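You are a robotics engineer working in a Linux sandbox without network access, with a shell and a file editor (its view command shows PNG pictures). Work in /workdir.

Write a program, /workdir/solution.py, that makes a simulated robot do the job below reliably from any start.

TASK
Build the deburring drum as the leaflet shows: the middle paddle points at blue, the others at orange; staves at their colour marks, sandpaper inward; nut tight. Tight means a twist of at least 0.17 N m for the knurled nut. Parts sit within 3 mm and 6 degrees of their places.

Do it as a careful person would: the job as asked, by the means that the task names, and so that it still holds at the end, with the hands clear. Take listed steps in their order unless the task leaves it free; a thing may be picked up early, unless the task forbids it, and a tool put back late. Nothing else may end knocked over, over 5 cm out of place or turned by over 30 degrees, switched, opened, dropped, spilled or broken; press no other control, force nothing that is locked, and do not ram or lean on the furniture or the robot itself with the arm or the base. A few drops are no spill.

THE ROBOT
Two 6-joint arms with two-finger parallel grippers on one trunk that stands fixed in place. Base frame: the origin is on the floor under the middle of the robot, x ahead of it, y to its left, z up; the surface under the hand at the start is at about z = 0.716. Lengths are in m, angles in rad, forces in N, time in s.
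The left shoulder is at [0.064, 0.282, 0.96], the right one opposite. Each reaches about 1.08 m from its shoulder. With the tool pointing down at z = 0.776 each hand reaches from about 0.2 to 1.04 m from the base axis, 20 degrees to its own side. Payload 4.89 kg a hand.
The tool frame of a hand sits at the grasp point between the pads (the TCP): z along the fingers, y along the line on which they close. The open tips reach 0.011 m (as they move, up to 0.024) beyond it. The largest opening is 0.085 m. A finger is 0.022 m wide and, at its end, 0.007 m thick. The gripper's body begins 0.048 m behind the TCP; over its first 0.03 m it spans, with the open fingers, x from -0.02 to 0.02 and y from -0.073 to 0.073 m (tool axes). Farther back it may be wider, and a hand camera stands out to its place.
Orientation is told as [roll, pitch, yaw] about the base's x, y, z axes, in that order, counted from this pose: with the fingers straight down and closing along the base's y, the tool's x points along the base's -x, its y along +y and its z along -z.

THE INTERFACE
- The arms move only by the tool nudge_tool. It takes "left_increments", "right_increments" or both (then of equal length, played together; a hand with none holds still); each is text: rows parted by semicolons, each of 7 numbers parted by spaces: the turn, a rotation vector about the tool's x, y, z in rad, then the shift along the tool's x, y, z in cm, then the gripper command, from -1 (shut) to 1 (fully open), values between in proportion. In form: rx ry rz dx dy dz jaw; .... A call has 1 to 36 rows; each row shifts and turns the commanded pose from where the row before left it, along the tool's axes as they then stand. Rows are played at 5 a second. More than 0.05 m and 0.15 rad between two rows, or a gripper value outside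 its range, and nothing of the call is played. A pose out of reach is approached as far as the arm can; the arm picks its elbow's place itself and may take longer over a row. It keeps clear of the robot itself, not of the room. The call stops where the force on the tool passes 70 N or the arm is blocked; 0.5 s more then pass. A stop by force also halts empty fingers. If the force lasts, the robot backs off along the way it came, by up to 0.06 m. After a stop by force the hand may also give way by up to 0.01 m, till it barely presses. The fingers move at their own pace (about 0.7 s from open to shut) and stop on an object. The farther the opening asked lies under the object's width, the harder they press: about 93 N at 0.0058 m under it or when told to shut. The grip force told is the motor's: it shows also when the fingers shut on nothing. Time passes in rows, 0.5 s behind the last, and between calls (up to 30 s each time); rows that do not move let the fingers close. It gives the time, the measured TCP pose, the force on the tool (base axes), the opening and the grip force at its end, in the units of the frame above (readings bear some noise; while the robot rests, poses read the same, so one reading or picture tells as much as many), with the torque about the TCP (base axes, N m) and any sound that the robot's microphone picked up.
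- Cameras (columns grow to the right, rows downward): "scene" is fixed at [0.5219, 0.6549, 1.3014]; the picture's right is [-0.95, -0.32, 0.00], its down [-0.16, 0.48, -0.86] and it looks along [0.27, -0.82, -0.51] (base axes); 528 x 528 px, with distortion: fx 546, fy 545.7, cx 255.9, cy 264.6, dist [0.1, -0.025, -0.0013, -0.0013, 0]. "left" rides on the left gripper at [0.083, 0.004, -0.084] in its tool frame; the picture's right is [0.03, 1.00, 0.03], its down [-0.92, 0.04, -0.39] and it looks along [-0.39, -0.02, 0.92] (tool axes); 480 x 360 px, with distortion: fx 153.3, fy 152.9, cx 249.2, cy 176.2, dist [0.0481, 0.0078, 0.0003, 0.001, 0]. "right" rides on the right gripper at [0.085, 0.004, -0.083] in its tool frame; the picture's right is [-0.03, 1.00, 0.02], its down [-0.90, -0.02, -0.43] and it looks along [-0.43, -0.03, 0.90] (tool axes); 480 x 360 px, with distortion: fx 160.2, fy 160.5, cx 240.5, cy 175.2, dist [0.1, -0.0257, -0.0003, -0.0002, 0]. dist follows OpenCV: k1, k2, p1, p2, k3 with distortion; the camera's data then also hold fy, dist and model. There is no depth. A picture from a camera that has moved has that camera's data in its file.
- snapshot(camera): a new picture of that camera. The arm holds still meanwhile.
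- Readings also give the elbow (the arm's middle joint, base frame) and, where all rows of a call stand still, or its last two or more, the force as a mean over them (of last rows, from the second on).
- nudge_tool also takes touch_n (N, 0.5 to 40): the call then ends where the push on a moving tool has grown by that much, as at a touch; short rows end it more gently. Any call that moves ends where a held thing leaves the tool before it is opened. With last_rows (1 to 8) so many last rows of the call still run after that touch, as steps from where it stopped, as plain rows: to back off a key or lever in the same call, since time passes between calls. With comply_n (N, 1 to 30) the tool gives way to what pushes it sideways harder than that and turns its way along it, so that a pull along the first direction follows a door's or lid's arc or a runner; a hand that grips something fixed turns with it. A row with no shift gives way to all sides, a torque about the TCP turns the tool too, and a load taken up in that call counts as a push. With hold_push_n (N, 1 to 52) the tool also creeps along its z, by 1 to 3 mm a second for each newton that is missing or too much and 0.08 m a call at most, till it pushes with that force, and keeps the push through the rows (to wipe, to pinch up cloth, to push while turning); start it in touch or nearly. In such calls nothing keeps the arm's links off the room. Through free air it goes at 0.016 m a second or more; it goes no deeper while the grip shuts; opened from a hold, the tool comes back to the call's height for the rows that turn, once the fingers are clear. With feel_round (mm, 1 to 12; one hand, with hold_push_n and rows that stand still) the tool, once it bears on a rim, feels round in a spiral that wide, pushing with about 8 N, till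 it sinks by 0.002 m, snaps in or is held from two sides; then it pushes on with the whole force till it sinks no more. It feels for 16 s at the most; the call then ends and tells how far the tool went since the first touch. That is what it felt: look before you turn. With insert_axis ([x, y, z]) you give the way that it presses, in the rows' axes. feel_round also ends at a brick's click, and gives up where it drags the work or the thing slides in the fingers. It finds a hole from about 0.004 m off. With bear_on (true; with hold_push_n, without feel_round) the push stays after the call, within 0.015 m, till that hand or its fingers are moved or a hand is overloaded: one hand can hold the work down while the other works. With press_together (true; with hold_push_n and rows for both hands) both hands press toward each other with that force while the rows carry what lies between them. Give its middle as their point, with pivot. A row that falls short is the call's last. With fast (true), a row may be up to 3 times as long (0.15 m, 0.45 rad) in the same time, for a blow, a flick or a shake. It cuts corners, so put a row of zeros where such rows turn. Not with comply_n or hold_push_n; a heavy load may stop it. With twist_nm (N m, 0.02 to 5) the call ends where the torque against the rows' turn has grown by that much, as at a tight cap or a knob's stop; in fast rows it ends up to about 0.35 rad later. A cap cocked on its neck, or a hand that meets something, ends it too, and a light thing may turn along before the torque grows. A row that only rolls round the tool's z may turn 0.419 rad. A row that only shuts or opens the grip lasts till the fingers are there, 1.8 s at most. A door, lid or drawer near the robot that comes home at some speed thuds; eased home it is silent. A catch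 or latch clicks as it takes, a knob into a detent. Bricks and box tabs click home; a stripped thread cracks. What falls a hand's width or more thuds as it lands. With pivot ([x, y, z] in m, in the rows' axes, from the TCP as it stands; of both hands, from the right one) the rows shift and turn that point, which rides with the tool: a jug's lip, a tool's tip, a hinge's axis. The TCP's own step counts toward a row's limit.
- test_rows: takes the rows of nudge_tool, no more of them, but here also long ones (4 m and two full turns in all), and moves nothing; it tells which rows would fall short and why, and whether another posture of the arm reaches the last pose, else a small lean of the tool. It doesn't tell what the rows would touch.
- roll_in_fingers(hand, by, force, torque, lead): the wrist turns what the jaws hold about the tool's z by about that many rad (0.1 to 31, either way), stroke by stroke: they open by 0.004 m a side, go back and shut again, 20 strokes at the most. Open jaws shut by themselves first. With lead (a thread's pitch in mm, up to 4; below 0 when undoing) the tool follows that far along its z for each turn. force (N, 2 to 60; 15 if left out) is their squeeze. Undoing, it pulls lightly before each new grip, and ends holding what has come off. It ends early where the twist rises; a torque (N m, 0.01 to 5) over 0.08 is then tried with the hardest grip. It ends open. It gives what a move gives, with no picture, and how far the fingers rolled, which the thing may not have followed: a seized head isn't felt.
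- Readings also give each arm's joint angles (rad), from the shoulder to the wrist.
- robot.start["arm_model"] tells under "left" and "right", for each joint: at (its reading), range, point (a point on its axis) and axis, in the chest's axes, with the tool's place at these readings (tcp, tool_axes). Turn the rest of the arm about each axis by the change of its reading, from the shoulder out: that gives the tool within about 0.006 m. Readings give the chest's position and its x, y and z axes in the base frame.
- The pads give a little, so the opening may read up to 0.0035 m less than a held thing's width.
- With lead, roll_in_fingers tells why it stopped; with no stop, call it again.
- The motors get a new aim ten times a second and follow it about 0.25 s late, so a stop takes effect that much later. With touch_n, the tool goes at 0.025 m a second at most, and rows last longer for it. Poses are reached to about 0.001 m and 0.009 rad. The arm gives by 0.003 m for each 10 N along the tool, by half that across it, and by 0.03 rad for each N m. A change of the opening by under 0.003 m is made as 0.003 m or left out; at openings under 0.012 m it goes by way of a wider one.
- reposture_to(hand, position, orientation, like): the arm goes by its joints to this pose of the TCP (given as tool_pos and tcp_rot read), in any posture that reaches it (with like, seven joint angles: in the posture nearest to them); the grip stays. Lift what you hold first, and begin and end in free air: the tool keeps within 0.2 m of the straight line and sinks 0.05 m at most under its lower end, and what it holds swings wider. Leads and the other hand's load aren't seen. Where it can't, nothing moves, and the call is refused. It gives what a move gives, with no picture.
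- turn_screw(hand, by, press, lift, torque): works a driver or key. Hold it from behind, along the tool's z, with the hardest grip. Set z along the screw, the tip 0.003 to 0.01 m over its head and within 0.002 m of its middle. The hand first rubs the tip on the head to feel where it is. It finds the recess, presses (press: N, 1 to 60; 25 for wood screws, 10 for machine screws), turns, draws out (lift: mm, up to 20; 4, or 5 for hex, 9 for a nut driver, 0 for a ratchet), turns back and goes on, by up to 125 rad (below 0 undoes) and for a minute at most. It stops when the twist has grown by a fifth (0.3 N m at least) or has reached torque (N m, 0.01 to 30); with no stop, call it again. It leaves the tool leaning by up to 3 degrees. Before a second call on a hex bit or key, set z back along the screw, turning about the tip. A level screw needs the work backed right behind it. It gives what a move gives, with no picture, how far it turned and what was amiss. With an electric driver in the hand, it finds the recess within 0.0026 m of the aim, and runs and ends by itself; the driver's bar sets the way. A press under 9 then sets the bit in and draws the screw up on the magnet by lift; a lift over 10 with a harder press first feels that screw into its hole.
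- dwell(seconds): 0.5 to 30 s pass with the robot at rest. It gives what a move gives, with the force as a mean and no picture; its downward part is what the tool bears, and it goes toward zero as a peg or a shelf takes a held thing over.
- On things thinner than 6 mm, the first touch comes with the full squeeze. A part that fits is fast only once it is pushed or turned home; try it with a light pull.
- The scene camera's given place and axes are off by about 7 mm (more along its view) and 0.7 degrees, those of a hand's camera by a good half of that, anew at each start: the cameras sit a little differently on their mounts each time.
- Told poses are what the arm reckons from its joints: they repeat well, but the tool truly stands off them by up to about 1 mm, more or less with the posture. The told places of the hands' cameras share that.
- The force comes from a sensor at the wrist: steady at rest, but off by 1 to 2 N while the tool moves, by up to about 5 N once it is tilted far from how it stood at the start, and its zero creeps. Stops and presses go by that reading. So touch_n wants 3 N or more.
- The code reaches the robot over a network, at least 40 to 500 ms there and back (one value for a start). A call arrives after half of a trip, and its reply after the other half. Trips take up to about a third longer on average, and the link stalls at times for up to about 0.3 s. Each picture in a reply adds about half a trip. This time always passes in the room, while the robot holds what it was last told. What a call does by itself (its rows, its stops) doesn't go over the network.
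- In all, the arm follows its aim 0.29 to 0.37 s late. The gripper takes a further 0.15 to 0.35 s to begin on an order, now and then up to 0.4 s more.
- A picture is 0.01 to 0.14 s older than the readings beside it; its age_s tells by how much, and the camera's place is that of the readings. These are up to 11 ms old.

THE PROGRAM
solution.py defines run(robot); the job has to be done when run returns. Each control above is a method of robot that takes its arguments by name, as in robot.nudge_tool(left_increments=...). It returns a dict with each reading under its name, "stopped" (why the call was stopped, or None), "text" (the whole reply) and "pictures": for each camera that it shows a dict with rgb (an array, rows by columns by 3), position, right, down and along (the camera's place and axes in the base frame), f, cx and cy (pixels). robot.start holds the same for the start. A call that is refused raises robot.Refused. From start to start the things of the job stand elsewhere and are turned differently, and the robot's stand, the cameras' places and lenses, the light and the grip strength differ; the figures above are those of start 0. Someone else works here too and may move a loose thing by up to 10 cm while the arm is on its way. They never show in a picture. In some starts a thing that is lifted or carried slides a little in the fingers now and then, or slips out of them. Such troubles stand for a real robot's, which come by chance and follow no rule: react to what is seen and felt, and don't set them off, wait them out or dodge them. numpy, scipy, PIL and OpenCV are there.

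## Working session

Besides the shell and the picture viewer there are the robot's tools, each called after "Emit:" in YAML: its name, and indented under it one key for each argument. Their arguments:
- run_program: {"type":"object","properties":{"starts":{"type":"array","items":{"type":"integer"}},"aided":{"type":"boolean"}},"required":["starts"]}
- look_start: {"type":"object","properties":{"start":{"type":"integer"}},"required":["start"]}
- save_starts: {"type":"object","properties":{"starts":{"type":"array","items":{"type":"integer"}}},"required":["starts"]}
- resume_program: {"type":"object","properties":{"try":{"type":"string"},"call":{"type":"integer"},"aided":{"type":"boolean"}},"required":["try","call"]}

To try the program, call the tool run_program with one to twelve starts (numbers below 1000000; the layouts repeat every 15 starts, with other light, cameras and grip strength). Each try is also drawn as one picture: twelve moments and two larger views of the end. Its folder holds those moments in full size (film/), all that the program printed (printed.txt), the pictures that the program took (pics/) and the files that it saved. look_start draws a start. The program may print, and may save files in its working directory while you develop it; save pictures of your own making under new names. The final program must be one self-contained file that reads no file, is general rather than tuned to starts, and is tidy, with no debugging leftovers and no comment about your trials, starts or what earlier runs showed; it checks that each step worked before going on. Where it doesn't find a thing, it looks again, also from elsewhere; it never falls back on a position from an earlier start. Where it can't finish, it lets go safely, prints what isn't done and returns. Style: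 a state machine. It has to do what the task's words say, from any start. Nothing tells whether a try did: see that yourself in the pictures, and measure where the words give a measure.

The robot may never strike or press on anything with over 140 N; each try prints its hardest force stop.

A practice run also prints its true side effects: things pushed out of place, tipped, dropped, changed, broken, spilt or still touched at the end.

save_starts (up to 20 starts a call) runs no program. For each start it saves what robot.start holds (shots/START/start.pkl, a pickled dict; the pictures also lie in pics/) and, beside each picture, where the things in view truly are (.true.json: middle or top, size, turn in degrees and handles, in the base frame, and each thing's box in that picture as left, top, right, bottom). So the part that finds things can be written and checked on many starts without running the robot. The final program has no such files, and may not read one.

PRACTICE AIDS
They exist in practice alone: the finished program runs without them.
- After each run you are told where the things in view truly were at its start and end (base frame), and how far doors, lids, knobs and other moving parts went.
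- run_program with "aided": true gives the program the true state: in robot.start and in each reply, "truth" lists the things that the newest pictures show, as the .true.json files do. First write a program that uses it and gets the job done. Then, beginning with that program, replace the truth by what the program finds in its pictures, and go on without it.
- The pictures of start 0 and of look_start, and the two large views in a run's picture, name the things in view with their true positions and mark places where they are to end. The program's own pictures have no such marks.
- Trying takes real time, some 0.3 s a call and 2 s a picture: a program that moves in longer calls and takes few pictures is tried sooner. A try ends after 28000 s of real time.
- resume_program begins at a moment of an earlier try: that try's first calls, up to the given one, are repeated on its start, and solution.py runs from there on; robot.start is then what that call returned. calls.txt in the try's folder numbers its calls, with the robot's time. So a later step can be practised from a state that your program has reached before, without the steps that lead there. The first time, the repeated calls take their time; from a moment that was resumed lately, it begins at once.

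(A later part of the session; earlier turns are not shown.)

Emit:
run_program:
  starts: [100,101,102,103,104,105,106,107,108,109]

```text
start 100: the program ran to its end; ended at 932 s after 327 calls; force stops 0; side effects: none; picture: runs/031_start100/film.png
truly, at the start (base frame, m): drum base middle [0.905, 0.038, 0.8], turned -89.0 degrees; sanding stave middle [0.743, 0.331, 0.773], turned 87.0 degrees; sanding stave middle [0.74, 0.26, 0.773], turned 87.0 degrees; sanding stave middle [0.792, 0.329, 0.773], turned 87.0 degrees; sanding stave middle [0.838, 0.256, 0.773], turned -93.0 degrees; sanding stave middle [0.789, 0.258, 0.773], turned 89.0 degrees; sanding stave middle [0.841, 0.327, 0.773], turned 87.0 degrees; drum paddle middle [0.705, 0.013, 0.737], turned -76.0 degrees; drum paddle middle [0.812, 0.067, 0.737], turned -77.0 degrees; drum paddle middle [0.822, -0.097, 0.737], turned 135.0 degrees; drum end disc middle [0.95, -0.111, 0.74], turned -77.0 degrees; ball bearing middle [0.735, -0.122, 0.731], turned 76.0 degrees; drive pulley middle [0.802, 0.144, 0.735], turned -79.0 degrees; knurled nut middle [0.776, -0.147, 0.734], turned 130.0 degrees; red plug middle [0.754, -0.239, 0.732], turned 11.0 degrees; thumb nut middle [0.654, 0.438, 0.734], turned -124.0 degrees
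truly, at the end (base frame, m): drum base middle [0.837, 0.022, 0.8], turned -97.0 degrees; sanding stave middle [0.811, -0.013, 0.773], turned 143.0 degrees; sanding stave middle [0.854, -0.018, 0.773], turned -157.0 degrees; sanding stave middle [0.794, 0.027, 0.773], turned 83.0 degrees; sanding stave middle [0.88, 0.016, 0.773], turned -97.0 degrees; drum end disc middle [0.837, 0.022, 0.82], turned -157.0 degrees; drive pulley middle [0.837, 0.021, 0.849], turned -37.0 degrees; knurled nut middle [0.837, 0.022, 0.865], turned -127.0 degrees; press punch middle [0.628, 0.53, 0.754], turned -79.0 degrees; press punch middle [0.665, 0.537, 0.754], turned -79.0 degrees; press punch middle [0.702, 0.544, 0.754], turned -79.0 degrees; punch rack middle [0.684, 0.541, 0.74], turned -79.0 degrees; punch holder middle [0.658, 0.692, 0.734], turned -73.0 degrees; thumb nut middle [0.654, 0.438, 0.734], turned -124.0 degrees; press punch middle [0.739, 0.552, 0.754], turned -79.0 degrees; press bed middle [0.748, 0.759, 0.784], turned -70.0 degrees
The drum is built and its nut is tight.

start 101: the program ran to its end; ended at 554 s after 191 calls; force stops 0; side effects: none; picture: runs/031_start101/film.png
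truly, at the start (base frame, m): drum base middle [0.82, 0.026, 0.801], turned -77.0 degrees; sanding stave middle [0.921, 0.215, 0.773], turned -126.0 degrees; sanding stave middle [0.839, 0.275, 0.773], turned 52.0 degrees; sanding stave middle [0.882, 0.335, 0.773], turned -126.0 degrees; sanding stave middle [0.965, 0.275, 0.773], turned -126.0 degrees; sanding stave middle [0.88, 0.245, 0.773], turned -126.0 degrees; sanding stave middle [0.924, 0.305, 0.773], turned 54.0 degrees; drum paddle middle [0.759, 0.282, 0.736], turned 39.0 degrees; drum paddle middle [0.707, 0.187, 0.736], turned 7.0 degrees; drum paddle middle [0.773, -0.114, 0.736], turned -109.0 degrees; drum end disc middle [0.88, -0.212, 0.739], turned -84.0 degrees; ball bearing middle [0.9, -0.079, 0.73], turned 61.0 degrees; drive pulley middle [0.65, -0.256, 0.733], turned 99.0 degrees; knurled nut middle [0.662, -0.077, 0.733], turned 8.0 degrees; thumb nut middle [0.686, 0.4, 0.733], turned -91.0 degrees; press punch middle [0.746, 0.446, 0.752], turned -75.0 degrees
truly, at the end (base frame, m): drum base middle [0.825, 0.028, 0.801], turned -77.0 degrees; sanding stave middle [0.812, -0.015, 0.773], turned 163.0 degrees; sanding stave middle [0.839, 0.275, 0.773], turned 52.0 degrees; sanding stave middle [0.795, 0.061, 0.773], turned 43.0 degrees; sanding stave middle [0.965, 0.275, 0.773], turned -126.0 degrees; sanding stave middle [0.83, 0.213, 0.728], turned 50.0 degrees; sanding stave middle [0.924, 0.305, 0.773], turned 54.0 degrees; drum paddle middle [0.82, 0.034, 0.796], turned 43.0 degrees; drum paddle middle [0.833, 0.029, 0.755], turned -77.0 degrees; drum paddle middle [0.828, 0.035, 0.776], turned -17.0 degrees; drum end disc middle [0.88, -0.212, 0.739], turned -84.0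 degrees; ball bearing middle [0.9, -0.079, 0.73], turned 61.0 degrees; drive pulley middle [0.65, -0.256, 0.733], turned 99.0 degrees; knurled nut middle [0.662, -0.077, 0.733], turned 8.0 degrees; punch holder middle [0.714, 0.627, 0.731], turned -83.0 degrees; press punch middle [0.746, 0.446, 0.752], turned -75.0 degrees
CARRY: stopped in row 9 (right hand): the held thing left the tool
CHOOSE: there is no way to put the orange stave on
CHOOSE: there is no way to put the orange stave on
CHOOSE: there is no way to put the orange stave on
CHOOSE: there is no way to put the orange stave on
CHOOSE: there is no way to put the orange stave on
CHOOSE: there is no way to put the orange stave on
Not done: the orange stave is not on; the blue stave is not on; the blue stave is not on; the blue stave is not on; the end disc is not on; the bearing is not on; the pulley is not on; the nut is not on; the nut is not tight.

start 102: the program ran to its end; ended at 956 s after 330 calls; force stops 0; side effects: none; picture: runs/031_start102/film.png
truly, at the start (base frame, m): drum base middle [0.833, 0.176, 0.794], turned 168.0 degrees; sanding stave middle [0.775, 0.359, 0.767], turned 113.0 degrees; sanding stave middle [0.683, 0.32, 0.767], turned 113.0 degrees; sanding stave middle [0.701, 0.406, 0.767], turned 113.0 degrees; sanding stave middle [0.729, 0.34, 0.767], turned 113.0 degrees; sanding stave middle [0.746, 0.426, 0.767], turned 113.0 degrees; sanding stave middle [0.655, 0.387, 0.767], turned 113.0 degrees; drum paddle middle [0.677, 0.19, 0.73], turned -104.0 degrees; drum paddle middle [0.764, -0.125, 0.73], turned 129.0 degrees; drum paddle middle [0.647, 0.019, 0.73], turned 90.0 degrees; drum end disc middle [0.839, -0.001, 0.734], turned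 88.0 degrees; ball bearing middle [0.72, 0.002, 0.725], turned 6.0 degrees; drive pulley middle [0.593, 0.129, 0.728], turned -4.0 degrees; knurled nut middle [0.853, -0.102, 0.728], turned 165.0 degrees; press punch middle [0.594, 0.53, 0.745], turned -46.0 degrees; black plug middle [0.725, -0.214, 0.726], turned 69.0 degrees
truly, at the end (base frame, m): drum base middle [0.781, 0.182, 0.794], turned 157.0 degrees; sanding stave middle [0.825, 0.188, 0.767], turned -82.0 degrees; sanding stave middle [0.765, 0.142, 0.767], turned 158.0 degrees; sanding stave middle [0.738, 0.176, 0.767], turned 98.0 degrees; sanding stave middle [0.808, 0.148, 0.767], turned -143.0 degrees; drum end disc middle [0.781, 0.182, 0.815], turned -83.0 degrees; drive pulley middle [0.781, 0.182, 0.845], turned -22.0 degrees; knurled nut middle [0.781, 0.182, 0.86], turned 58.0 degrees; press punch middle [0.594, 0.53, 0.745], turned -46.0 degrees; press punch middle [0.619, 0.554, 0.745], turned -46.0 degrees; press punch middle [0.643, 0.578, 0.745], turned -46.0 degrees; punch holder middle [0.508, 0.723, 0.726], turned -97.0 degrees; punch rack middle [0.631, 0.566, 0.732], turned -46.0 degrees; press punch middle [0.668, 0.602, 0.745], turned -46.0 degrees; thumb nut middle [0.505, 0.439, 0.728], turned -41.0 degrees; press bed middle [0.603, 0.765, 0.779], turned -88.0 degrees
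CALIBRATE: too few pictures show the base where it was
The drum is built and its nut is tight.

start 103: the program ran to its end; ended at 838 s after 293 calls; force stops 0; side effects: none; picture: runs/031_start103/film.png
truly, at the start (base frame, m): drum base middle [0.792, -0.202, 0.8], turned 179.0 degrees; sanding stave middle [0.772, -0.006, 0.772], turned 87.0 degrees; sanding stave middle [0.873, -0.011, 0.772], turned -93.0 degrees; sanding stave middle [0.87, -0.086, 0.772], turned -94.0 degrees; sanding stave middle [0.819, -0.083, 0.772], turned 87.0 degrees; sanding stave middle [0.768, -0.081, 0.772], turned -93.0 degrees; sanding stave middle [0.823, -0.009, 0.772], turned 87.0 degrees; drum paddle middle [0.635, 0.073, 0.735], turned -73.0 degrees; drum paddle middle [0.639, -0.087, 0.735], turned -92.0 degrees; drum paddle middle [0.66, -0.316, 0.735], turned 115.0 degrees; drum end disc middle [0.756, -0.415, 0.738], turned 147.0 degrees; ball bearing middle [0.555, -0.149, 0.729], turned 59.0 degrees; drive pulley middle [0.541, -0.244, 0.732], turned -88.0 degrees; knurled nut middle [0.551, -0.372, 0.732], turned 77.0 degrees; red plug middle [0.497, -0.53, 0.729], turned 36.0 degrees; thumb nut middle [0.612, 0.174, 0.732], turned -105.0 degrees
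truly, at the end (base frame, m): drum base middle [0.799, -0.198, 0.8], turned 178.0 degrees; sanding stave middle [0.798, -0.243, 0.772], turned 178.0 degrees; sanding stave middle [0.838, -0.177, 0.772], turned -62.0 degrees; sanding stave middle [0.759, -0.22, 0.772], turned 119.0 degrees; sanding stave middle [0.76, -0.175, 0.772], turned 58.0 degrees; sanding stave middle [0.8, -0.153, 0.772], turned -1.0 degrees; drum paddle middle [0.798, -0.206, 0.795], turned 179.0 degrees; drum paddle middle [0.792, -0.202, 0.775], turned 119.0 degrees; drum paddle middle [0.805, -0.195, 0.754], turned -61.0 degrees; drum end disc middle [0.799, -0.198, 0.821], turned 179.0 degrees; drive pulley middle [0.799, -0.199, 0.851], turned 1.0 degrees; knurled nut middle [0.799, -0.198, 0.867], turned 100.0 degrees; blue plug middle [0.488, -0.628, 0.729], turned -12.0 degrees; red plug middle [0.497, -0.53, 0.729], turned 36.0 degrees; black plug middle [0.564, -0.601, 0.73], turned -9.0 degrees; yellow plug middle [0.59, -0.663, 0.729], turned -23.0 degrees
The drum is built and its nut is tight.

start 104: the program ran to its end; ended at 973 s after 352 calls; force stops 0; side effects: none; picture: runs/031_start104/film.png
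truly, at the start (base frame, m): drum base middle [0.873, -0.065, 0.794], turned 85.0 degrees; sanding stave middle [0.808, 0.144, 0.766], turned 98.0 degrees; sanding stave middle [0.819, 0.069, 0.766], turned 98.0 degrees; sanding stave middle [0.86, 0.152, 0.766], turned 98.0 degrees; sanding stave middle [0.911, 0.159, 0.766], turned 98.0 degrees; sanding stave middle [0.871, 0.076, 0.766], turned 98.0 degrees; sanding stave middle [0.922, 0.084, 0.766], turned -81.0 degrees; drum paddle middle [0.669, -0.297, 0.728], turned 156.0 degrees; drum paddle middle [0.62, 0.016, 0.728], turned 146.0 degrees; drum paddle middle [0.728, -0.019, 0.728], turned -39.0 degrees; drum end disc middle [0.883, -0.243, 0.731], turned -58.0 degrees; ball bearing middle [0.751, -0.122, 0.722], turned -138.0 degrees; drive pulley middle [0.646, 0.184, 0.725], turned -140.0 degrees; knurled nut middle [0.722, 0.126, 0.725], turned 172.0 degrees; red plug middle [0.696, -0.357, 0.722], turned 28.0 degrees; black plug middle [0.762, -0.353, 0.723], turned 30.0 degrees
truly, at the end (base frame, m): drum base middle [0.835, -0.052, 0.794], turned 85.0 degrees; sanding stave middle [0.861, -0.015, 0.766], turned -35.0 degrees; sanding stave middle [0.808, -0.09, 0.766], turned 145.0 degrees; sanding stave middle [0.789, -0.048, 0.766], turned 85.0 degrees; sanding stave middle [0.881, -0.057, 0.766], turned -95.0 degrees; sanding stave middle [0.854, -0.094, 0.766], turned -155.0 degrees; sanding stave middle [0.815, -0.011, 0.766], turned 24.0 degrees; drum paddle middle [0.831, -0.045, 0.769], turned 25.0 degrees; drum paddle middle [0.838, -0.059, 0.79], turned -155.0 degrees; drum paddle middle [0.839, -0.046, 0.748], turned -36.0 degrees; drum end disc middle [0.835, -0.053, 0.816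], turned -155.0 degrees; drive pulley middle [0.835, -0.052, 0.847], turned -156.0 degrees; knurled nut middle [0.835, -0.052, 0.863], turned -64.0 degrees; punch holder middle [0.618, 0.58, 0.723], turned -82.0 degrees; thumb nut middle [0.63, 0.419, 0.725], turned -136.0 degrees; press punch middle [0.688, 0.443, 0.741], turned -72.0 degrees
The drum is built and its nut is tight.

start 105: the program ran to its end; ended at 963 s after 325 calls; force stops 0; side effects: none; picture: runs/031_start105/film.png
truly, at the start (base frame, m): drum base middle [0.857, -0.079, 0.789], turned -67.0 degrees; sanding stave middle [0.796, 0.114, 0.763], turned -83.0 degrees; sanding stave middle [0.788, 0.185, 0.763], turned -83.0 degrees; sanding stave middle [0.894, 0.125, 0.763], turned -83.0 degrees; sanding stave middle [0.845, 0.12, 0.763], turned 97.0 degrees; sanding stave middle [0.886, 0.196, 0.763], turned 97.0 degrees; sanding stave middle [0.837, 0.191, 0.763], turned -83.0 degrees; drum paddle middle [0.731, 0.106, 0.726], turned -160.0 degrees; drum paddle middle [0.729, 0.003, 0.726], turned 158.0 degrees; drum paddle middle [0.724, -0.16, 0.726], turned -103.0 degrees; drum end disc middle [0.896, -0.268, 0.73], turned 112.0 degrees; ball bearing middle [0.936, 0.05, 0.721], turned 128.0 degrees; drive pulley middle [0.963, -0.146, 0.724], turned -172.0 degrees; knurled nut middle [0.684, -0.285, 0.724], turned -174.0 degrees; thumb nut middle [0.762, 0.277, 0.724], turned -79.0 degrees; thumb nut middle [0.678, 0.293, 0.724], turned -145.0 degrees
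truly, at the end (base frame, m): drum base middle [0.864, -0.081, 0.789], turned -74.0 degrees; sanding stave middle [0.833, -0.051, 0.763], turned 46.0 degrees; sanding stave middle [0.822, -0.093, 0.763], turned 106.0 degrees; drum end disc middle [0.864, -0.081, 0.81], turned 46.0 degrees; ball bearing middle [0.864, -0.081, 0.828], turned 114.0 degrees; drive pulley middle [0.864, -0.081, 0.839], turned 165.0 degrees; knurled nut middle [0.864, -0.081, 0.854], turned -47.0 degrees; blue plug middle [0.646, -0.431, 0.721], turned 16.0 degrees; black plug middle [0.724, -0.492, 0.722], turned -25.0 degrees; press punch middle [0.713, 0.406, 0.741], turned -102.0 degrees; punch rack middle [0.696, 0.41, 0.728], turned -102.0 degrees; red plug middle [0.696, -0.391, 0.721], turned 22.0 degrees
APPROACH: the end disc is not where it was
The drum is built and its nut is tight.

start 106: the program ran to its end; ended at 930 s after 317 calls; force stops 0; side effects: none; picture: runs/031_start106/film.png
truly, at the start (base frame, m): drum base middle [0.871, -0.034, 0.791], turned -125.0 degrees; sanding stave middle [0.843, 0.194, 0.764], turned 113.0 degrees; sanding stave middle [0.937, 0.234, 0.764], turned 113.0 degrees; sanding stave middle [0.919, 0.145, 0.764], turned -67.0 degrees; sanding stave middle [0.89, 0.214, 0.764], turned -67.0 degrees; sanding stave middle [0.872, 0.125, 0.764], turned 113.0 degrees; sanding stave middle [0.966, 0.165, 0.764], turned 113.0 degrees; drum paddle middle [0.756, 0.208, 0.726], turned -178.0 degrees; drum paddle middle [0.702, -0.001, 0.726], turned -74.0 degrees; drum paddle middle [0.694, -0.13, 0.726], turned -83.0 degrees; drum end disc middle [0.851, -0.31, 0.729], turned -120.0 degrees; ball bearing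 middle [0.719, 0.135, 0.72], turned 53.0 degrees; drive pulley middle [0.671, -0.239, 0.723], turned 72.0 degrees; knurled nut middle [0.661, -0.319, 0.723], turned -87.0 degrees; thumb nut middle [0.67, 0.317, 0.723], turned -75.0 degrees; press punch middle [0.732, 0.395, 0.744], turned -97.0 degrees
truly, at the end (base frame, m): drum base middle [0.76, -0.008, 0.791], turned -124.0 degrees; sanding stave middle [0.723, 0.017, 0.764], turned 56.0 degrees; sanding stave middle [0.763, 0.037, 0.764], turned -3.0 degrees; sanding stave middle [0.801, 0.012, 0.764], turned -64.0 degrees; drum end disc middle [0.76, -0.008, 0.813], turned -64.0 degrees; ball bearing middle [0.76, -0.008, 0.831], turned -56.0 degrees; drive pulley middle [0.76, -0.008, 0.843], turned 177.0 degrees; knurled nut middle [0.76, -0.008, 0.859], turned 11.0 degrees; blue plug middle [0.607, -0.417, 0.72], turned -7.0 degrees; black plug middle [0.657, -0.454, 0.721], turned -7.0 degrees; yellow plug middle [0.69, -0.487, 0.72], turned -40.0 degrees; red plug middle [0.659, -0.385, 0.72], turned 51.0 degrees; press punch middle [0.732, 0.395, 0.744], turned -97.0 degrees
The drum is built and its nut is tight.

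start 107: the program ran to its end; ended at 1292 s after 457 calls; force stops 0; side effects: none; picture: runs/031_start107/film.png
truly, at the start (base frame, m): drum base middle [0.781, -0.075, 0.802], turned -97.0 degrees; sanding stave middle [0.783, 0.155, 0.772], turned 106.0 degrees; sanding stave middle [0.888, 0.184, 0.772], turned 106.0 degrees; sanding stave middle [0.857, 0.093, 0.772], turned -74.0 degrees; sanding stave middle [0.836, 0.17, 0.772], turned -74.0 degrees; sanding stave middle [0.805, 0.078, 0.772], turned -76.0 degrees; sanding stave middle [0.91, 0.107, 0.772], turned 106.0 degrees; drum paddle middle [0.677, 0.123, 0.732], turned -100.0 degrees; drum paddle middle [0.636, -0.006, 0.732], turned -143.0 degrees; drum paddle middle [0.677, -0.214, 0.732], turned -18.0 degrees; drum end disc middle [0.692, -0.344, 0.736], turned -80.0 degrees; ball bearing middle [0.629, -0.098, 0.726], turned -114.0 degrees; drive pulley middle [0.552, -0.29, 0.729], turned -62.0 degrees; knurled nut middle [0.783, -0.221, 0.729], turned -113.0 degrees; green plug middle [0.724, -0.488, 0.725], turned 17.0 degrees; red plug middle [0.564, -0.376, 0.725], turned -39.0 degrees
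truly, at the end (base frame, m): drum base middle [0.83, -0.033, 0.802], turned -104.0 degrees; sanding stave middle [0.796, -0.068, 0.772], turned 136.0 degrees; sanding stave middle [0.843, -0.08, 0.772], turned -164.0 degrees; sanding stave middle [0.816, 0.013, 0.772], turned 16.0 degrees; sanding stave middle [0.863, 0.002, 0.772], turned -44.0 degrees; sanding stave middle [0.877, -0.045, 0.772], turned -104.0 degrees; sanding stave middle [0.783, -0.022, 0.772], turned 76.0 degrees; drum paddle middle [0.827, -0.025, 0.797], turned 16.0 degrees; drum paddle middle [0.835, -0.027, 0.775], turned -44.0 degrees; drum paddle middle [0.824, -0.039, 0.753], turned 136.0 degrees; drum end disc middle [0.83, -0.033, 0.825], turned -166.0 degrees; ball bearing middle [0.83, -0.033, 0.844], turned 37.0 degrees; drive pulley middle [0.83, -0.033, 0.857], turned 76.0 degrees; knurled nut middle [0.83, -0.033, 0.874], turned -5.0 degrees; blue plug middle [0.518, -0.475, 0.725], turned -39.0 degrees; black plug middle [0.589, -0.478, 0.726], turned 7.0 degrees
CALIBRATE: too few pictures show the base where it was
READ_STAVES: the staves' faces can't be told apart
READ_STAVES: the staves' faces can't be told apart
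READ_STAVES: the staves' faces can't be told apart
The drum is built and its nut is tight.

start 108: the program ran to its end; ended at 881 s after 307 calls; force stops 0; side effects: none; picture: runs/031_start108/film.png
truly, at the start (base frame, m): drum base middle [0.729, -0.215, 0.798], turned -49.0 degrees; sanding stave middle [0.753, -0.035, 0.77], turned 90.0 degrees; sanding stave middle [0.754, 0.042, 0.77], turned -90.0 degrees; sanding stave middle [0.807, 0.042, 0.77], turned -89.0 degrees; sanding stave middle [0.806, -0.036, 0.77], turned -90.0 degrees; sanding stave middle [0.7, -0.035, 0.77], turned -90.0 degrees; sanding stave middle [0.7, 0.043, 0.77], turned -90.0 degrees; drum paddle middle [0.561, -0.498, 0.73], turned 30.0 degrees; drum paddle middle [0.541, -0.098, 0.73], turned 161.0 degrees; drum paddle middle [0.537, -0.236, 0.73], turned -16.0 degrees; drum end disc middle [0.726, -0.424, 0.734], turned -109.0 degrees; ball bearing middle [0.481, -0.367, 0.724], turned 145.0 degrees; drive pulley middle [0.592, 0.057, 0.728], turned -101.0 degrees; knurled nut middle [0.518, -0.297, 0.727], turned -52.0 degrees; thumb nut middle [0.623, 0.164, 0.727], turned -125.0 degrees; press punch middle [0.643, 0.262, 0.746], turned -106.0 degrees
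truly, at the end (base frame, m): drum base middle [0.731, -0.215, 0.798], turned -50.0 degrees; sanding stave middle [0.74, -0.261, 0.77], turned -170.0 degrees; sanding stave middle [0.776, -0.231, 0.77], turned -110.0 degrees; sanding stave middle [0.767, -0.185, 0.77], turned -50.0 degrees; sanding stave middle [0.723, -0.169, 0.77], turned 10.0 degrees; sanding stave middle [0.687, -0.199, 0.77], turned 70.0 degrees; sanding stave middle [0.695, -0.245, 0.77], turned 130.0 degrees; drum paddle middle [0.733, -0.222, 0.751], turned -170.0 degrees; drum paddle middle [0.737, -0.21, 0.794], turned -50.0 degrees; drum paddle middle [0.725, -0.22, 0.772], turned 131.0 degrees; drum end disc middle [0.731, -0.215, 0.821], turned -50.0 degrees; drive pulley middle [0.731, -0.215, 0.852], turned -49.0 degrees; knurled nut middle [0.731, -0.215, 0.869], turned -174.0 degrees; black plug middle [0.499, -0.61, 0.725], turned -48.0 degrees; red plug middle [0.474, -0.564, 0.724], turned -14.0 degrees; yellow plug middle [0.541, -0.644, 0.724], turned 13.0 degrees
The drum is built and its nut is tight.

start 109: the program ran to its end; ended at 889 s after 355 calls; force stops 0; side effects: none; picture: runs/031_start109/film.png
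truly, at the start (base frame, m): drum base middle [0.892, 0.243, 0.793], turned 120.0 degrees; sanding stave middle [0.698, 0.498, 0.765], turned 81.0 degrees; sanding stave middle [0.75, 0.489, 0.765], turned 81.0 degrees; sanding stave middle [0.789, 0.405, 0.765], turned -99.0 degrees; sanding stave middle [0.738, 0.414, 0.765], turned 82.0 degrees; sanding stave middle [0.686, 0.422, 0.765], turned -99.0 degrees; sanding stave middle [0.802, 0.481, 0.765], turned 81.0 degrees; drum paddle middle [0.761, 0.285, 0.726], turned -174.0 degrees; drum paddle middle [0.71, 0.14, 0.726], turned -138.0 degrees; drum paddle middle [0.704, 0.049, 0.726], turned 144.0 degrees; drum end disc middle [0.902, 0.051, 0.73], turned -103.0 degrees; ball bearing middle [0.79, 0.172, 0.72], turned -99.0 degrees; drive pulley middle [0.88, -0.07, 0.724], turned 41.0 degrees; knurled nut middle [0.755, -0.109, 0.723], turned -87.0 degrees; thumb nut middle [0.62, 0.521, 0.723], turned -135.0 degrees; stave rack middle [0.744, 0.452, 0.726], turned -99.0 degrees
truly, at the end (base frame, m): drum base middle [0.892, 0.246, 0.793], turned 122.0 degrees; sanding stave middle [0.853, 0.221, 0.765], turned 123.0 degrees; sanding stave middle [0.894, 0.2, 0.765], turned -177.0 degrees; sanding stave middle [0.933, 0.224, 0.765], turned -118.0 degrees; sanding stave middle [0.851, 0.267, 0.765], turned 62.0 degrees; drum end disc middle [0.892, 0.246, 0.816], turned -118.0 degrees; drive pulley middle [0.892, 0.246, 0.847], turned 63.0 degrees; knurled nut middle [0.892, 0.246, 0.863], turned 33.0 degrees; press punch middle [0.622, 0.627, 0.74], turned -77.0 degrees; press punch middle [0.655, 0.635, 0.74], turned -77.0 degrees; thumb nut middle [0.62, 0.521, 0.723], turned -135.0 degrees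; press punch middle [0.689, 0.643, 0.74], turned -77.0 degrees; punch rack middle [0.672, 0.639, 0.727], turned -77.0 degrees; press punch middle [0.722, 0.651, 0.74], turned -77.0 degrees; punch holder middle [0.587, 0.84, 0.722], turned -53.0 degrees; thumb nut middle [0.754, 0.583, 0.723], turned -74.0 degrees
GRASP: stopped in row 7 (left hand): the held thing left the tool
The drum is built and its nut is tight.
```

```bash
cd /workdir && ls runs | tail -15 && ls runs/031_start108 && wc -l solution.py && cat build.sh && cat runs/031_start107/printed.txt && cat runs/031_start101/printed.txt
```

```text
028_start73
029_start74
029_start75
030_start74
030_start76
031_start100
031_start101
031_start102
031_start103
031_start104
031_start105
031_start106
031_start107
031_start108
031_start109
calls.txt
film
film.png
pics
printed.txt
solution.py
2075 solution.py
#!/bin/bash
# ./build.sh dev -> with recorder; ./build.sh -> final
cd /workdir
if [ "$1" = inject ]; then cat src/*.py dev/rec.py dev/inject.py > solution.py; elif [ "$1" = dev ]; then cat src/*.py dev/rec.py > solution.py; else cat src/*.py | grep -v '#DBG' > solution.py; fi
python -m py_compile solution.py && rm -rf __pycache__ && wc -l solution.py
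CALIBRATE: too few pictures show the base where it was
READ_STAVES: the staves' faces can't be told apart
READ_STAVES: the staves' faces can't be told apart
READ_STAVES: the staves' faces can't be told apart
The drum is built and its nut is tight.
CARRY: stopped in row 9 (right hand): the held thing left the tool
CHOOSE: there is no way to put the orange stave on
CHOOSE: there is no way to put the orange stave on
CHOOSE: there is no way to put the orange stave on
CHOOSE: there is no way to put the orange stave on
CHOOSE: there is no way to put the orange stave on
CHOOSE: there is no way to put the orange stave on
Not done: the orange stave is not on; the blue stave is not on; the blue stave is not on; the blue stave is not on; the end disc is not on; the bearing is not on; the pulley is not on; the nut is not on; the nut is not tight.
```

View /workdir/runs/031_start108/film.png

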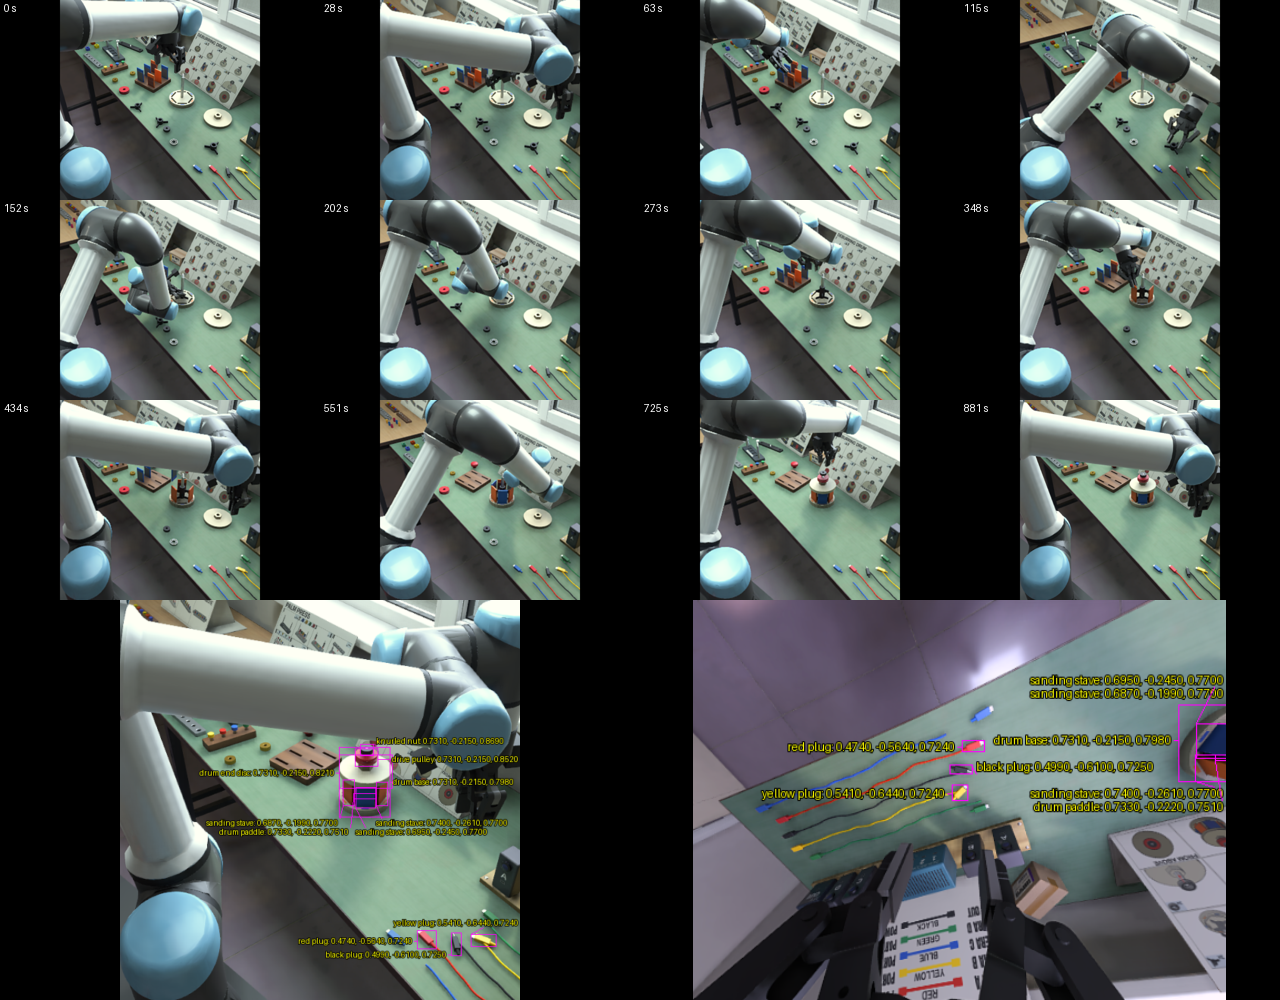

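```bash
cd /workdir && wc -l src/*.py && cat src/h_bench.py
```

```text
   161 src/a_geom.py
    47 src/b_hand.py
   106 src/c_view.py
   191 src/d_shapes.py
   230 src/e_vision.py
    88 src/f_terrain.py
   216 src/g_arm.py
   273 src/h_bench.py
   300 src/i_plan.py
   479 src/j_job.py
  2091 total


# ------------------------------------------------------- what is on the bench

FITS = 0.55


def clearest(views, thing, scene, most=3):
    """The views that show a thing best: near, from above and unhidden."""
    top = thing.points(thing.kind.corners[thing.kind.corners[:, 2] > 0])
    usable = [view for view in views if length(view.eye - thing.position) < 0.55
              and unit(view.eye - thing.position)[2] > 0.5 and in_sight(view, top, scene).mean() > 0.6]
    usable.sort(key=lambda view: length(view.eye - thing.position) ** 2 / (view.eye - thing.position)[2])
    return usable[:most]


def tint(view, points, scene):
    """How much redder than blue, and how bright, a view shows the points; NaN if it shows too few of them."""
    seen = in_sight(view, points, scene)
    if seen.mean() < 0.5:
        return np.nan, np.nan
    red, _, blue = np.log(sample(view.rgb, view.project(points[seen])) + 8).T
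    return np.median(red - blue), np.median(np.maximum(red, blue))


class Cloud:
    """How well the views agree that the space round a lost thing has its colour, from -1 to 1.

    What known things hide counts neither way, and neither does the colour in front of clutter or of like things.
    """

    CELL, CELLS = 0.003, np.array([140, 140, 62])

    def __init__(self, views, thing, bench):
        self.corner = vector(*thing.middle[:2], bench.height) - self.CELL * vector(*self.CELLS[:2] / 2, 1)
        alike = bench.bodies(without=[other for other in bench.things if other.looks != thing.looks])
        fresh = {view: view.colours[thing.looks] * view.behind(alike).free for view in views}

        def shown(view, points):
            ground = view.eye + (points - view.eye) * (view.eye[2] - bench.height) / (view.eye - points)[:, 2:]
            trust = np.maximum(map_value(bench.clutter.bench, ground), 0.6 * (thing.kind is STAVE))
            return trust * sample(fresh[view], view.project(points))

        points = [self.corner[None]]
        for level in range(1, self.CELLS[2]):
            layer = self.corner + self.CELL * (vector(*grid(*map(np.arange, self.CELLS[:2])), level) + 0.5)
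            points.append(layer[sum(shown(view, layer) for view in views) > 0.9])
        points = np.vstack(points)
        votes = np.mean([(shown(view, points) + sample(view.colours[thing.looks], view.project(points)) - 1)
                         * in_sight(view, points, bench.things) for view in views], 0)
        self.votes = -np.ones(self.CELLS, np.float32)
        self.votes[self.cells(points)] = votes
        self.votes, self.random = gaussian_filter(self.votes, 0.5), np.random.default_rng(0)
        away = length((points - thing.middle)[:, :2])
        self.points, self.density = points, gaussian_filter(self.votes, 1.5)[self.cells(points)] - 2 * away

    def cells(self, points):
        return tuple(np.moveaxis(np.clip(((points - self.corner) / self.CELL).astype(int), 0, self.CELLS - 1), -1, 0))

    def score(self, poses, filling):
        return self.votes[self.cells(carry(poses, filling))].mean(-1)

    def breed(self, filling, seeds, tumble):
        """The pose that best lays flat points into the colour near the seeds; it stays level unless it may tumble."""
        random = self.random
        tilts = tumble * random.normal(size=(2, 4000))
        poses = (shift(*random.choice(seeds, 4000).T) @ turn(*tilts) @ turn(z=random.uniform(0, 2 * np.pi, 4000))
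                 @ shift(*-random.choice(filling, 4000).T))
        for scale in np.geomspace(1, 0.1, 16):
            best = poses[np.argsort(-self.score(poses, filling))[:100]]
            steps = (scale * np.multiply(ANY_WAY, (1, 1, 1, tumble, tumble, 1)) * random.normal(size=(1500, 6))).T
            poses = np.concatenate([best, random.choice(best, 1500) @ shift(*steps[:3]) @ turn(*steps[3:])])
        return best[0]

    def sightings(self, thing, spots):
        """Likely poses of the thing at the densest spots, each with its score."""
        filling = thing.size * np.vstack([points for colour, points in thing.kind.zones if colour != "bench"])
        flat = turn(x=90 * DEG * (thing.kind is STAVE)) @ shift(*-filling.mean(0))
        filling = carry(flat, self.random.permutation(filling)[:90])
        for _ in range(spots):
            near = length(self.points - self.points[self.density.argmax()]) < 0.025
            self.density[near] -= 0.5
            for tumble in (0, 1):
                where = self.breed(filling, self.points[near], tumble)
                yield self.score(where, filling), where @ flat


class Bench:
    """What is known of the bench: its height, the parts on it and what else is in the way."""

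    def __init__(self):
        self.height, self.size = TOLD_HEIGHT, 1.0
        self.stock, self.missing, self.held = [], [], None
        self.clutter = Clutter(self.height)

    @property
    def things(self):
        """The things that rest at known places."""
        return [thing for thing in self.stock if (thing.holder or thing) not in self.missing + [self.held]]

    def expect_parts(self):
        """Lists the loose parts and the full rack as things to be looked for."""
        kinds = (RACK, DISC, PULLEY, PADDLE, PADDLE, PADDLE, BEARING, NUT)
        self.missing = [Thing(kind, np.eye(4), self.size) for kind in kinds]
        self.stock += self.missing + [Thing(STAVE, slot, self.size, holder=self.missing[0]) for slot in RACK_SLOTS]

    def all(self, kind):
        return [thing for thing in self.things if thing.kind is kind]

    def group(self, thing):
        """A thing and all that it holds."""
        return [thing] + [other for other in self.stock if other.holder is thing]

    def bodies(self, without=()):
        return [body for thing in self.things if thing not in without for body in thing.bodies()]

    def terrain(self, without=(), floor=0.04):
        return Terrain(self.height, self.clutter, self.bodies(without), floor)

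    def carve(self, views):
        self.clutter = Clutter(self.height)
        for view in views:
            self.clutter.carve(view, self.bodies())

    def spot_base(self, views):
        """The base roughly where the views show it, before the cameras are calibrated."""
        for _, where in TopView(views, self.height).sightings(BASE.zones, self.size, [0], 5):
            base = Thing(BASE, where, self.size)
            for view in clearest(views, base, [], 2):
                share, outline = outline_of_base(view, base)
                if share > 0.7:
                    return Thing(BASE, shift(*(base.position + outline.lead.position)[:2] / 2, self.height), self.size)
        return None

    def calibrate_on_base(self, base, views):
        """The first calibration, from the base alone."""
        outlines = [outline for share, outline in (outline_of_base(view, base) for view in views) if share > 0.7]
        if any(sum(outline.view.camera is view.camera for outline in outlines) < 4 for view in views):
            raise Trouble("too few pictures show the base where it was")
        base.put(shift(*base.position) @ turn(z=yaw_of(outlines[0].lead.pose)))
        for outline in outlines:
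            turned = yaw_of(outline.lead.pose) - yaw_of(base.pose)
            outline.local, outline.lead = carry(turn(z=turned - wrap(turned, 60 * DEG)), outline.local), base
        calibration = Calibration([outline.view for outline in outlines], [base])
        for spread in (20, 5, 2, 1, 1):
            calibration.improve(outlines, spread)
        self.calibrate(calibration.views)
        self.turn_to_orange(base, calibration.views)

    def calibrate(self, views):
        calibration = Calibration(views, self.things)
        for reach in (1.5, 1, 1):
            calibration.improve([Outline(view, self.group(thing), self.things).match(reach)
                                 for thing in calibration.places
                                 for view in clearest(views, thing, [], len(views))], 0.7 * reach)
        self.height, self.size = self.things[0].position[2], self.things[0].size

    def fit(self, thing, views, radius=0.0, spread=ON_THE_BENCH):
        """Fits a loose thing, with what it holds, to the views and returns their support."""
        group, height = self.group(thing), thing.position[2]
        if radius:
            sweep(views, group, self.things, nearby(radius), thing.kind.trial_yaws)
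        share = refine(views, group, self.things, spread)
        thing.put(shift(z=height - thing.position[2]) @ thing.pose)
        return share

    def still_there(self, thing, views, spread=ON_THE_BENCH):
        """Fits a loose thing to new views and tells whether it is about where it was."""
        before = thing.local
        share = self.fit(thing, views, spread=spread)
        if share < 0.7:
            first, thing.local = (share, thing.local), before
            second = self.fit(thing, views, 0.008, spread) - 0.1, thing.local
            share, thing.local = max(first, second, key=lambda fit: fit[0])
        dbg_fit(self, "locate", views[0], self.group(thing), share, before)  #DBG
        if share < 0.5:
            thing.local = before
        return share >= 0.5

    def measure_seated(self, thing, view):
        """The pose at which a view shows a part that has been put on the base."""
        scene, fits = [other for other in self.things if other is not thing], []
        spread = (0.5 * MM, 0.5 * MM, MM, 0, 0, 8 * DEG * (thing.kind.folds != ROUND))
        spread = (MM, MM, MM, 3 * DEG, DEG, DEG) if thing.kind is STAVE else spread
        for swept in (False, True):
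            trial = Thing(thing.kind, thing.pose, thing.size)
            if swept:
                sweep([view], [trial], scene, vector(z=MM * np.arange(10)), thing.kind.slips)
            fits.append((refine([view], [trial], scene, spread, trial.pose) - 0.08 * swept, trial.pose))
        share, where = max(fits, key=lambda fit: fit[0])
        dbg_fit(self, "seated", view, [Thing(thing.kind, where, thing.size)], share, thing.pose)  #DBG
        return where if share > 0.45 else thing.pose

    def review(self, views):
        """Fits the loose things to new views and lists those as missing that are no longer there."""
        for thing in [thing for thing in self.things if thing.holder is None]:
            best = clearest(views, thing, [other for other in self.things if other not in self.group(thing)])
            if best and not self.still_there(thing, best):
                self.missing.append(thing)

    def search(self, thing, top_view):
        """Looks for a missing thing wherever nothing else is known to be, and tells whether it is found."""
        kind, last, fits = thing.kind, thing.pose, []
        others = [other for other in self.things if other is not thing and other.holder is not thing]
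        yaws = np.arange(0, 360 / kind.folds, 8) * DEG if kind.folds < 6 else [yaw_of(last)]
        self.missing.remove(thing)
        for score, where in top_view.sightings(kind.zones, self.size, yaws, 14):
            thing.put(where)
            if score > 0.25 and all(length(o.position - thing.position) > 0.7 * o.kind.radius for o in others):
                views = clearest(top_view.views, thing, others)
                share = self.fit(thing, views, 0.004 + 0.08 * kind.radius) if views else 0
                fits += [(score * share, thing.pose)] if share > FITS else []
        if not fits:
            thing.put(last)
            self.missing.append(thing)
            return False
        thing.put(max(fits, key=lambda fit: fit[0])[1])
        if kind is BASE:
            self.turn_to_orange(thing, top_view.views)
        turned = yaw_of(thing.pose) - yaw_of(last)
        thing.put(spun(thing.pose, wrap(turned, 2 * np.pi / (3 if kind is BASE else kind.folds)) - turned))
        return True

    def search_fallen(self, thing, views):
        """Puts a dropped thing where the views show it, however it lies, and returns their support."""
        kind, scene, fits = thing.kind, self.things, []
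        ways_up = [np.eye(4)] if kind.flips or kind is PULLEY else [np.eye(4), thing.scaled(kind.upside_down)]
        for (score, where), way_up in itertools.product(Cloud(views, thing, self).sightings(thing, 4), ways_up):
            thing.put(where @ way_up)
            sweep(views, [thing], scene, vector(*grid(*[MM * np.arange(-6, 7, 1.5)] * 3)))
            share = refine(views, [thing], scene, ANY_WAY, shift(*thing.middle), (3, 2, 2, 1.5, 1, 1))
            dbg("   cand %.2f %.2f" % (score, share), thing.middle, thing.pose[2, :3])  #DBG
            sunk = self.height - np.vstack(thing.bodies())[:, 2].min()
            fits.append((share * ramp(score, -0.3, 0) - 0.1 * ramp(sunk, 0.001, 0.002), thing.pose))
        share, thing.local = max(fits, key=lambda fit: fit[0])
        if kind.flips and thing.pose[2, 2] < 0:
            thing.put(thing.seat(kind.upside_down))
        self.level(thing)
        return share

    def level(self, thing):
        """Lays a thing exactly level if it nearly is, and onto the bench top unless it stands on or in something."""
        axes = np.vstack([thing.pose[:3, :3].T, -thing.pose[:3, :3].T])
        tilt, lying = np.cross(axes[axes[:, 2].argmax()], UP), abs(thing.pose[2, 2]) < 0.5
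        if length(tilt) < (7 if lying else 4) * DEG and (lying or thing.kind is not STAVE):
            thing.put(shift(*thing.middle) @ turn(*tilt) @ shift(*-thing.middle) @ thing.pose)
            gap = np.vstack(thing.bodies())[:, 2].min() - self.height
            thing.put(shift(z=-gap * (gap < 0.0045)) @ thing.pose)

    def turn_to_orange(self, base, views):
        """Turns the model of the base so that its x axis points at an orange mark."""
        votes = 0
        for view, (k, mark) in itertools.product(views, enumerate(around(MARK_AREA, 6))):
            votes += (-1) ** k * np.nan_to_num(tint(view, base.points(mark), self.things)[0])
        if votes < 0:
            base.put(spun(base.pose, 60 * DEG))

    def read_stave(self, stave, views):
        """Sets a stave's colour and turns its model's y toward the sandpaper. Returns how sure that is."""
        warmth = sureness = 0
        for view, face in itertools.product(views, (1, -1)):
            strips = [stave.points(strip * (1, face, 1)) for strip in STAVE_STRIPS]
            (redness, end), (_, middle) = (tint(view, strip, self.things) for strip in strips)
            way = view.eye - strips[1].mean(0)
            fineness = face * (way @ stave.pose[:3, 1]) / length(way) ** 2
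            if fineness > 0.9 and abs(redness) > 0.3 and np.isfinite(middle):
                warmth += fineness * redness
                sureness += fineness * face * np.clip((end - middle - 0.25) / 0.15, -1, 1)
        if warmth:
            stave.colour = "orange" if warmth > 0 else "blue"
        if sureness < 0:
            stave.local = stave.local @ turn(z=np.pi)
        return abs(sureness)
```

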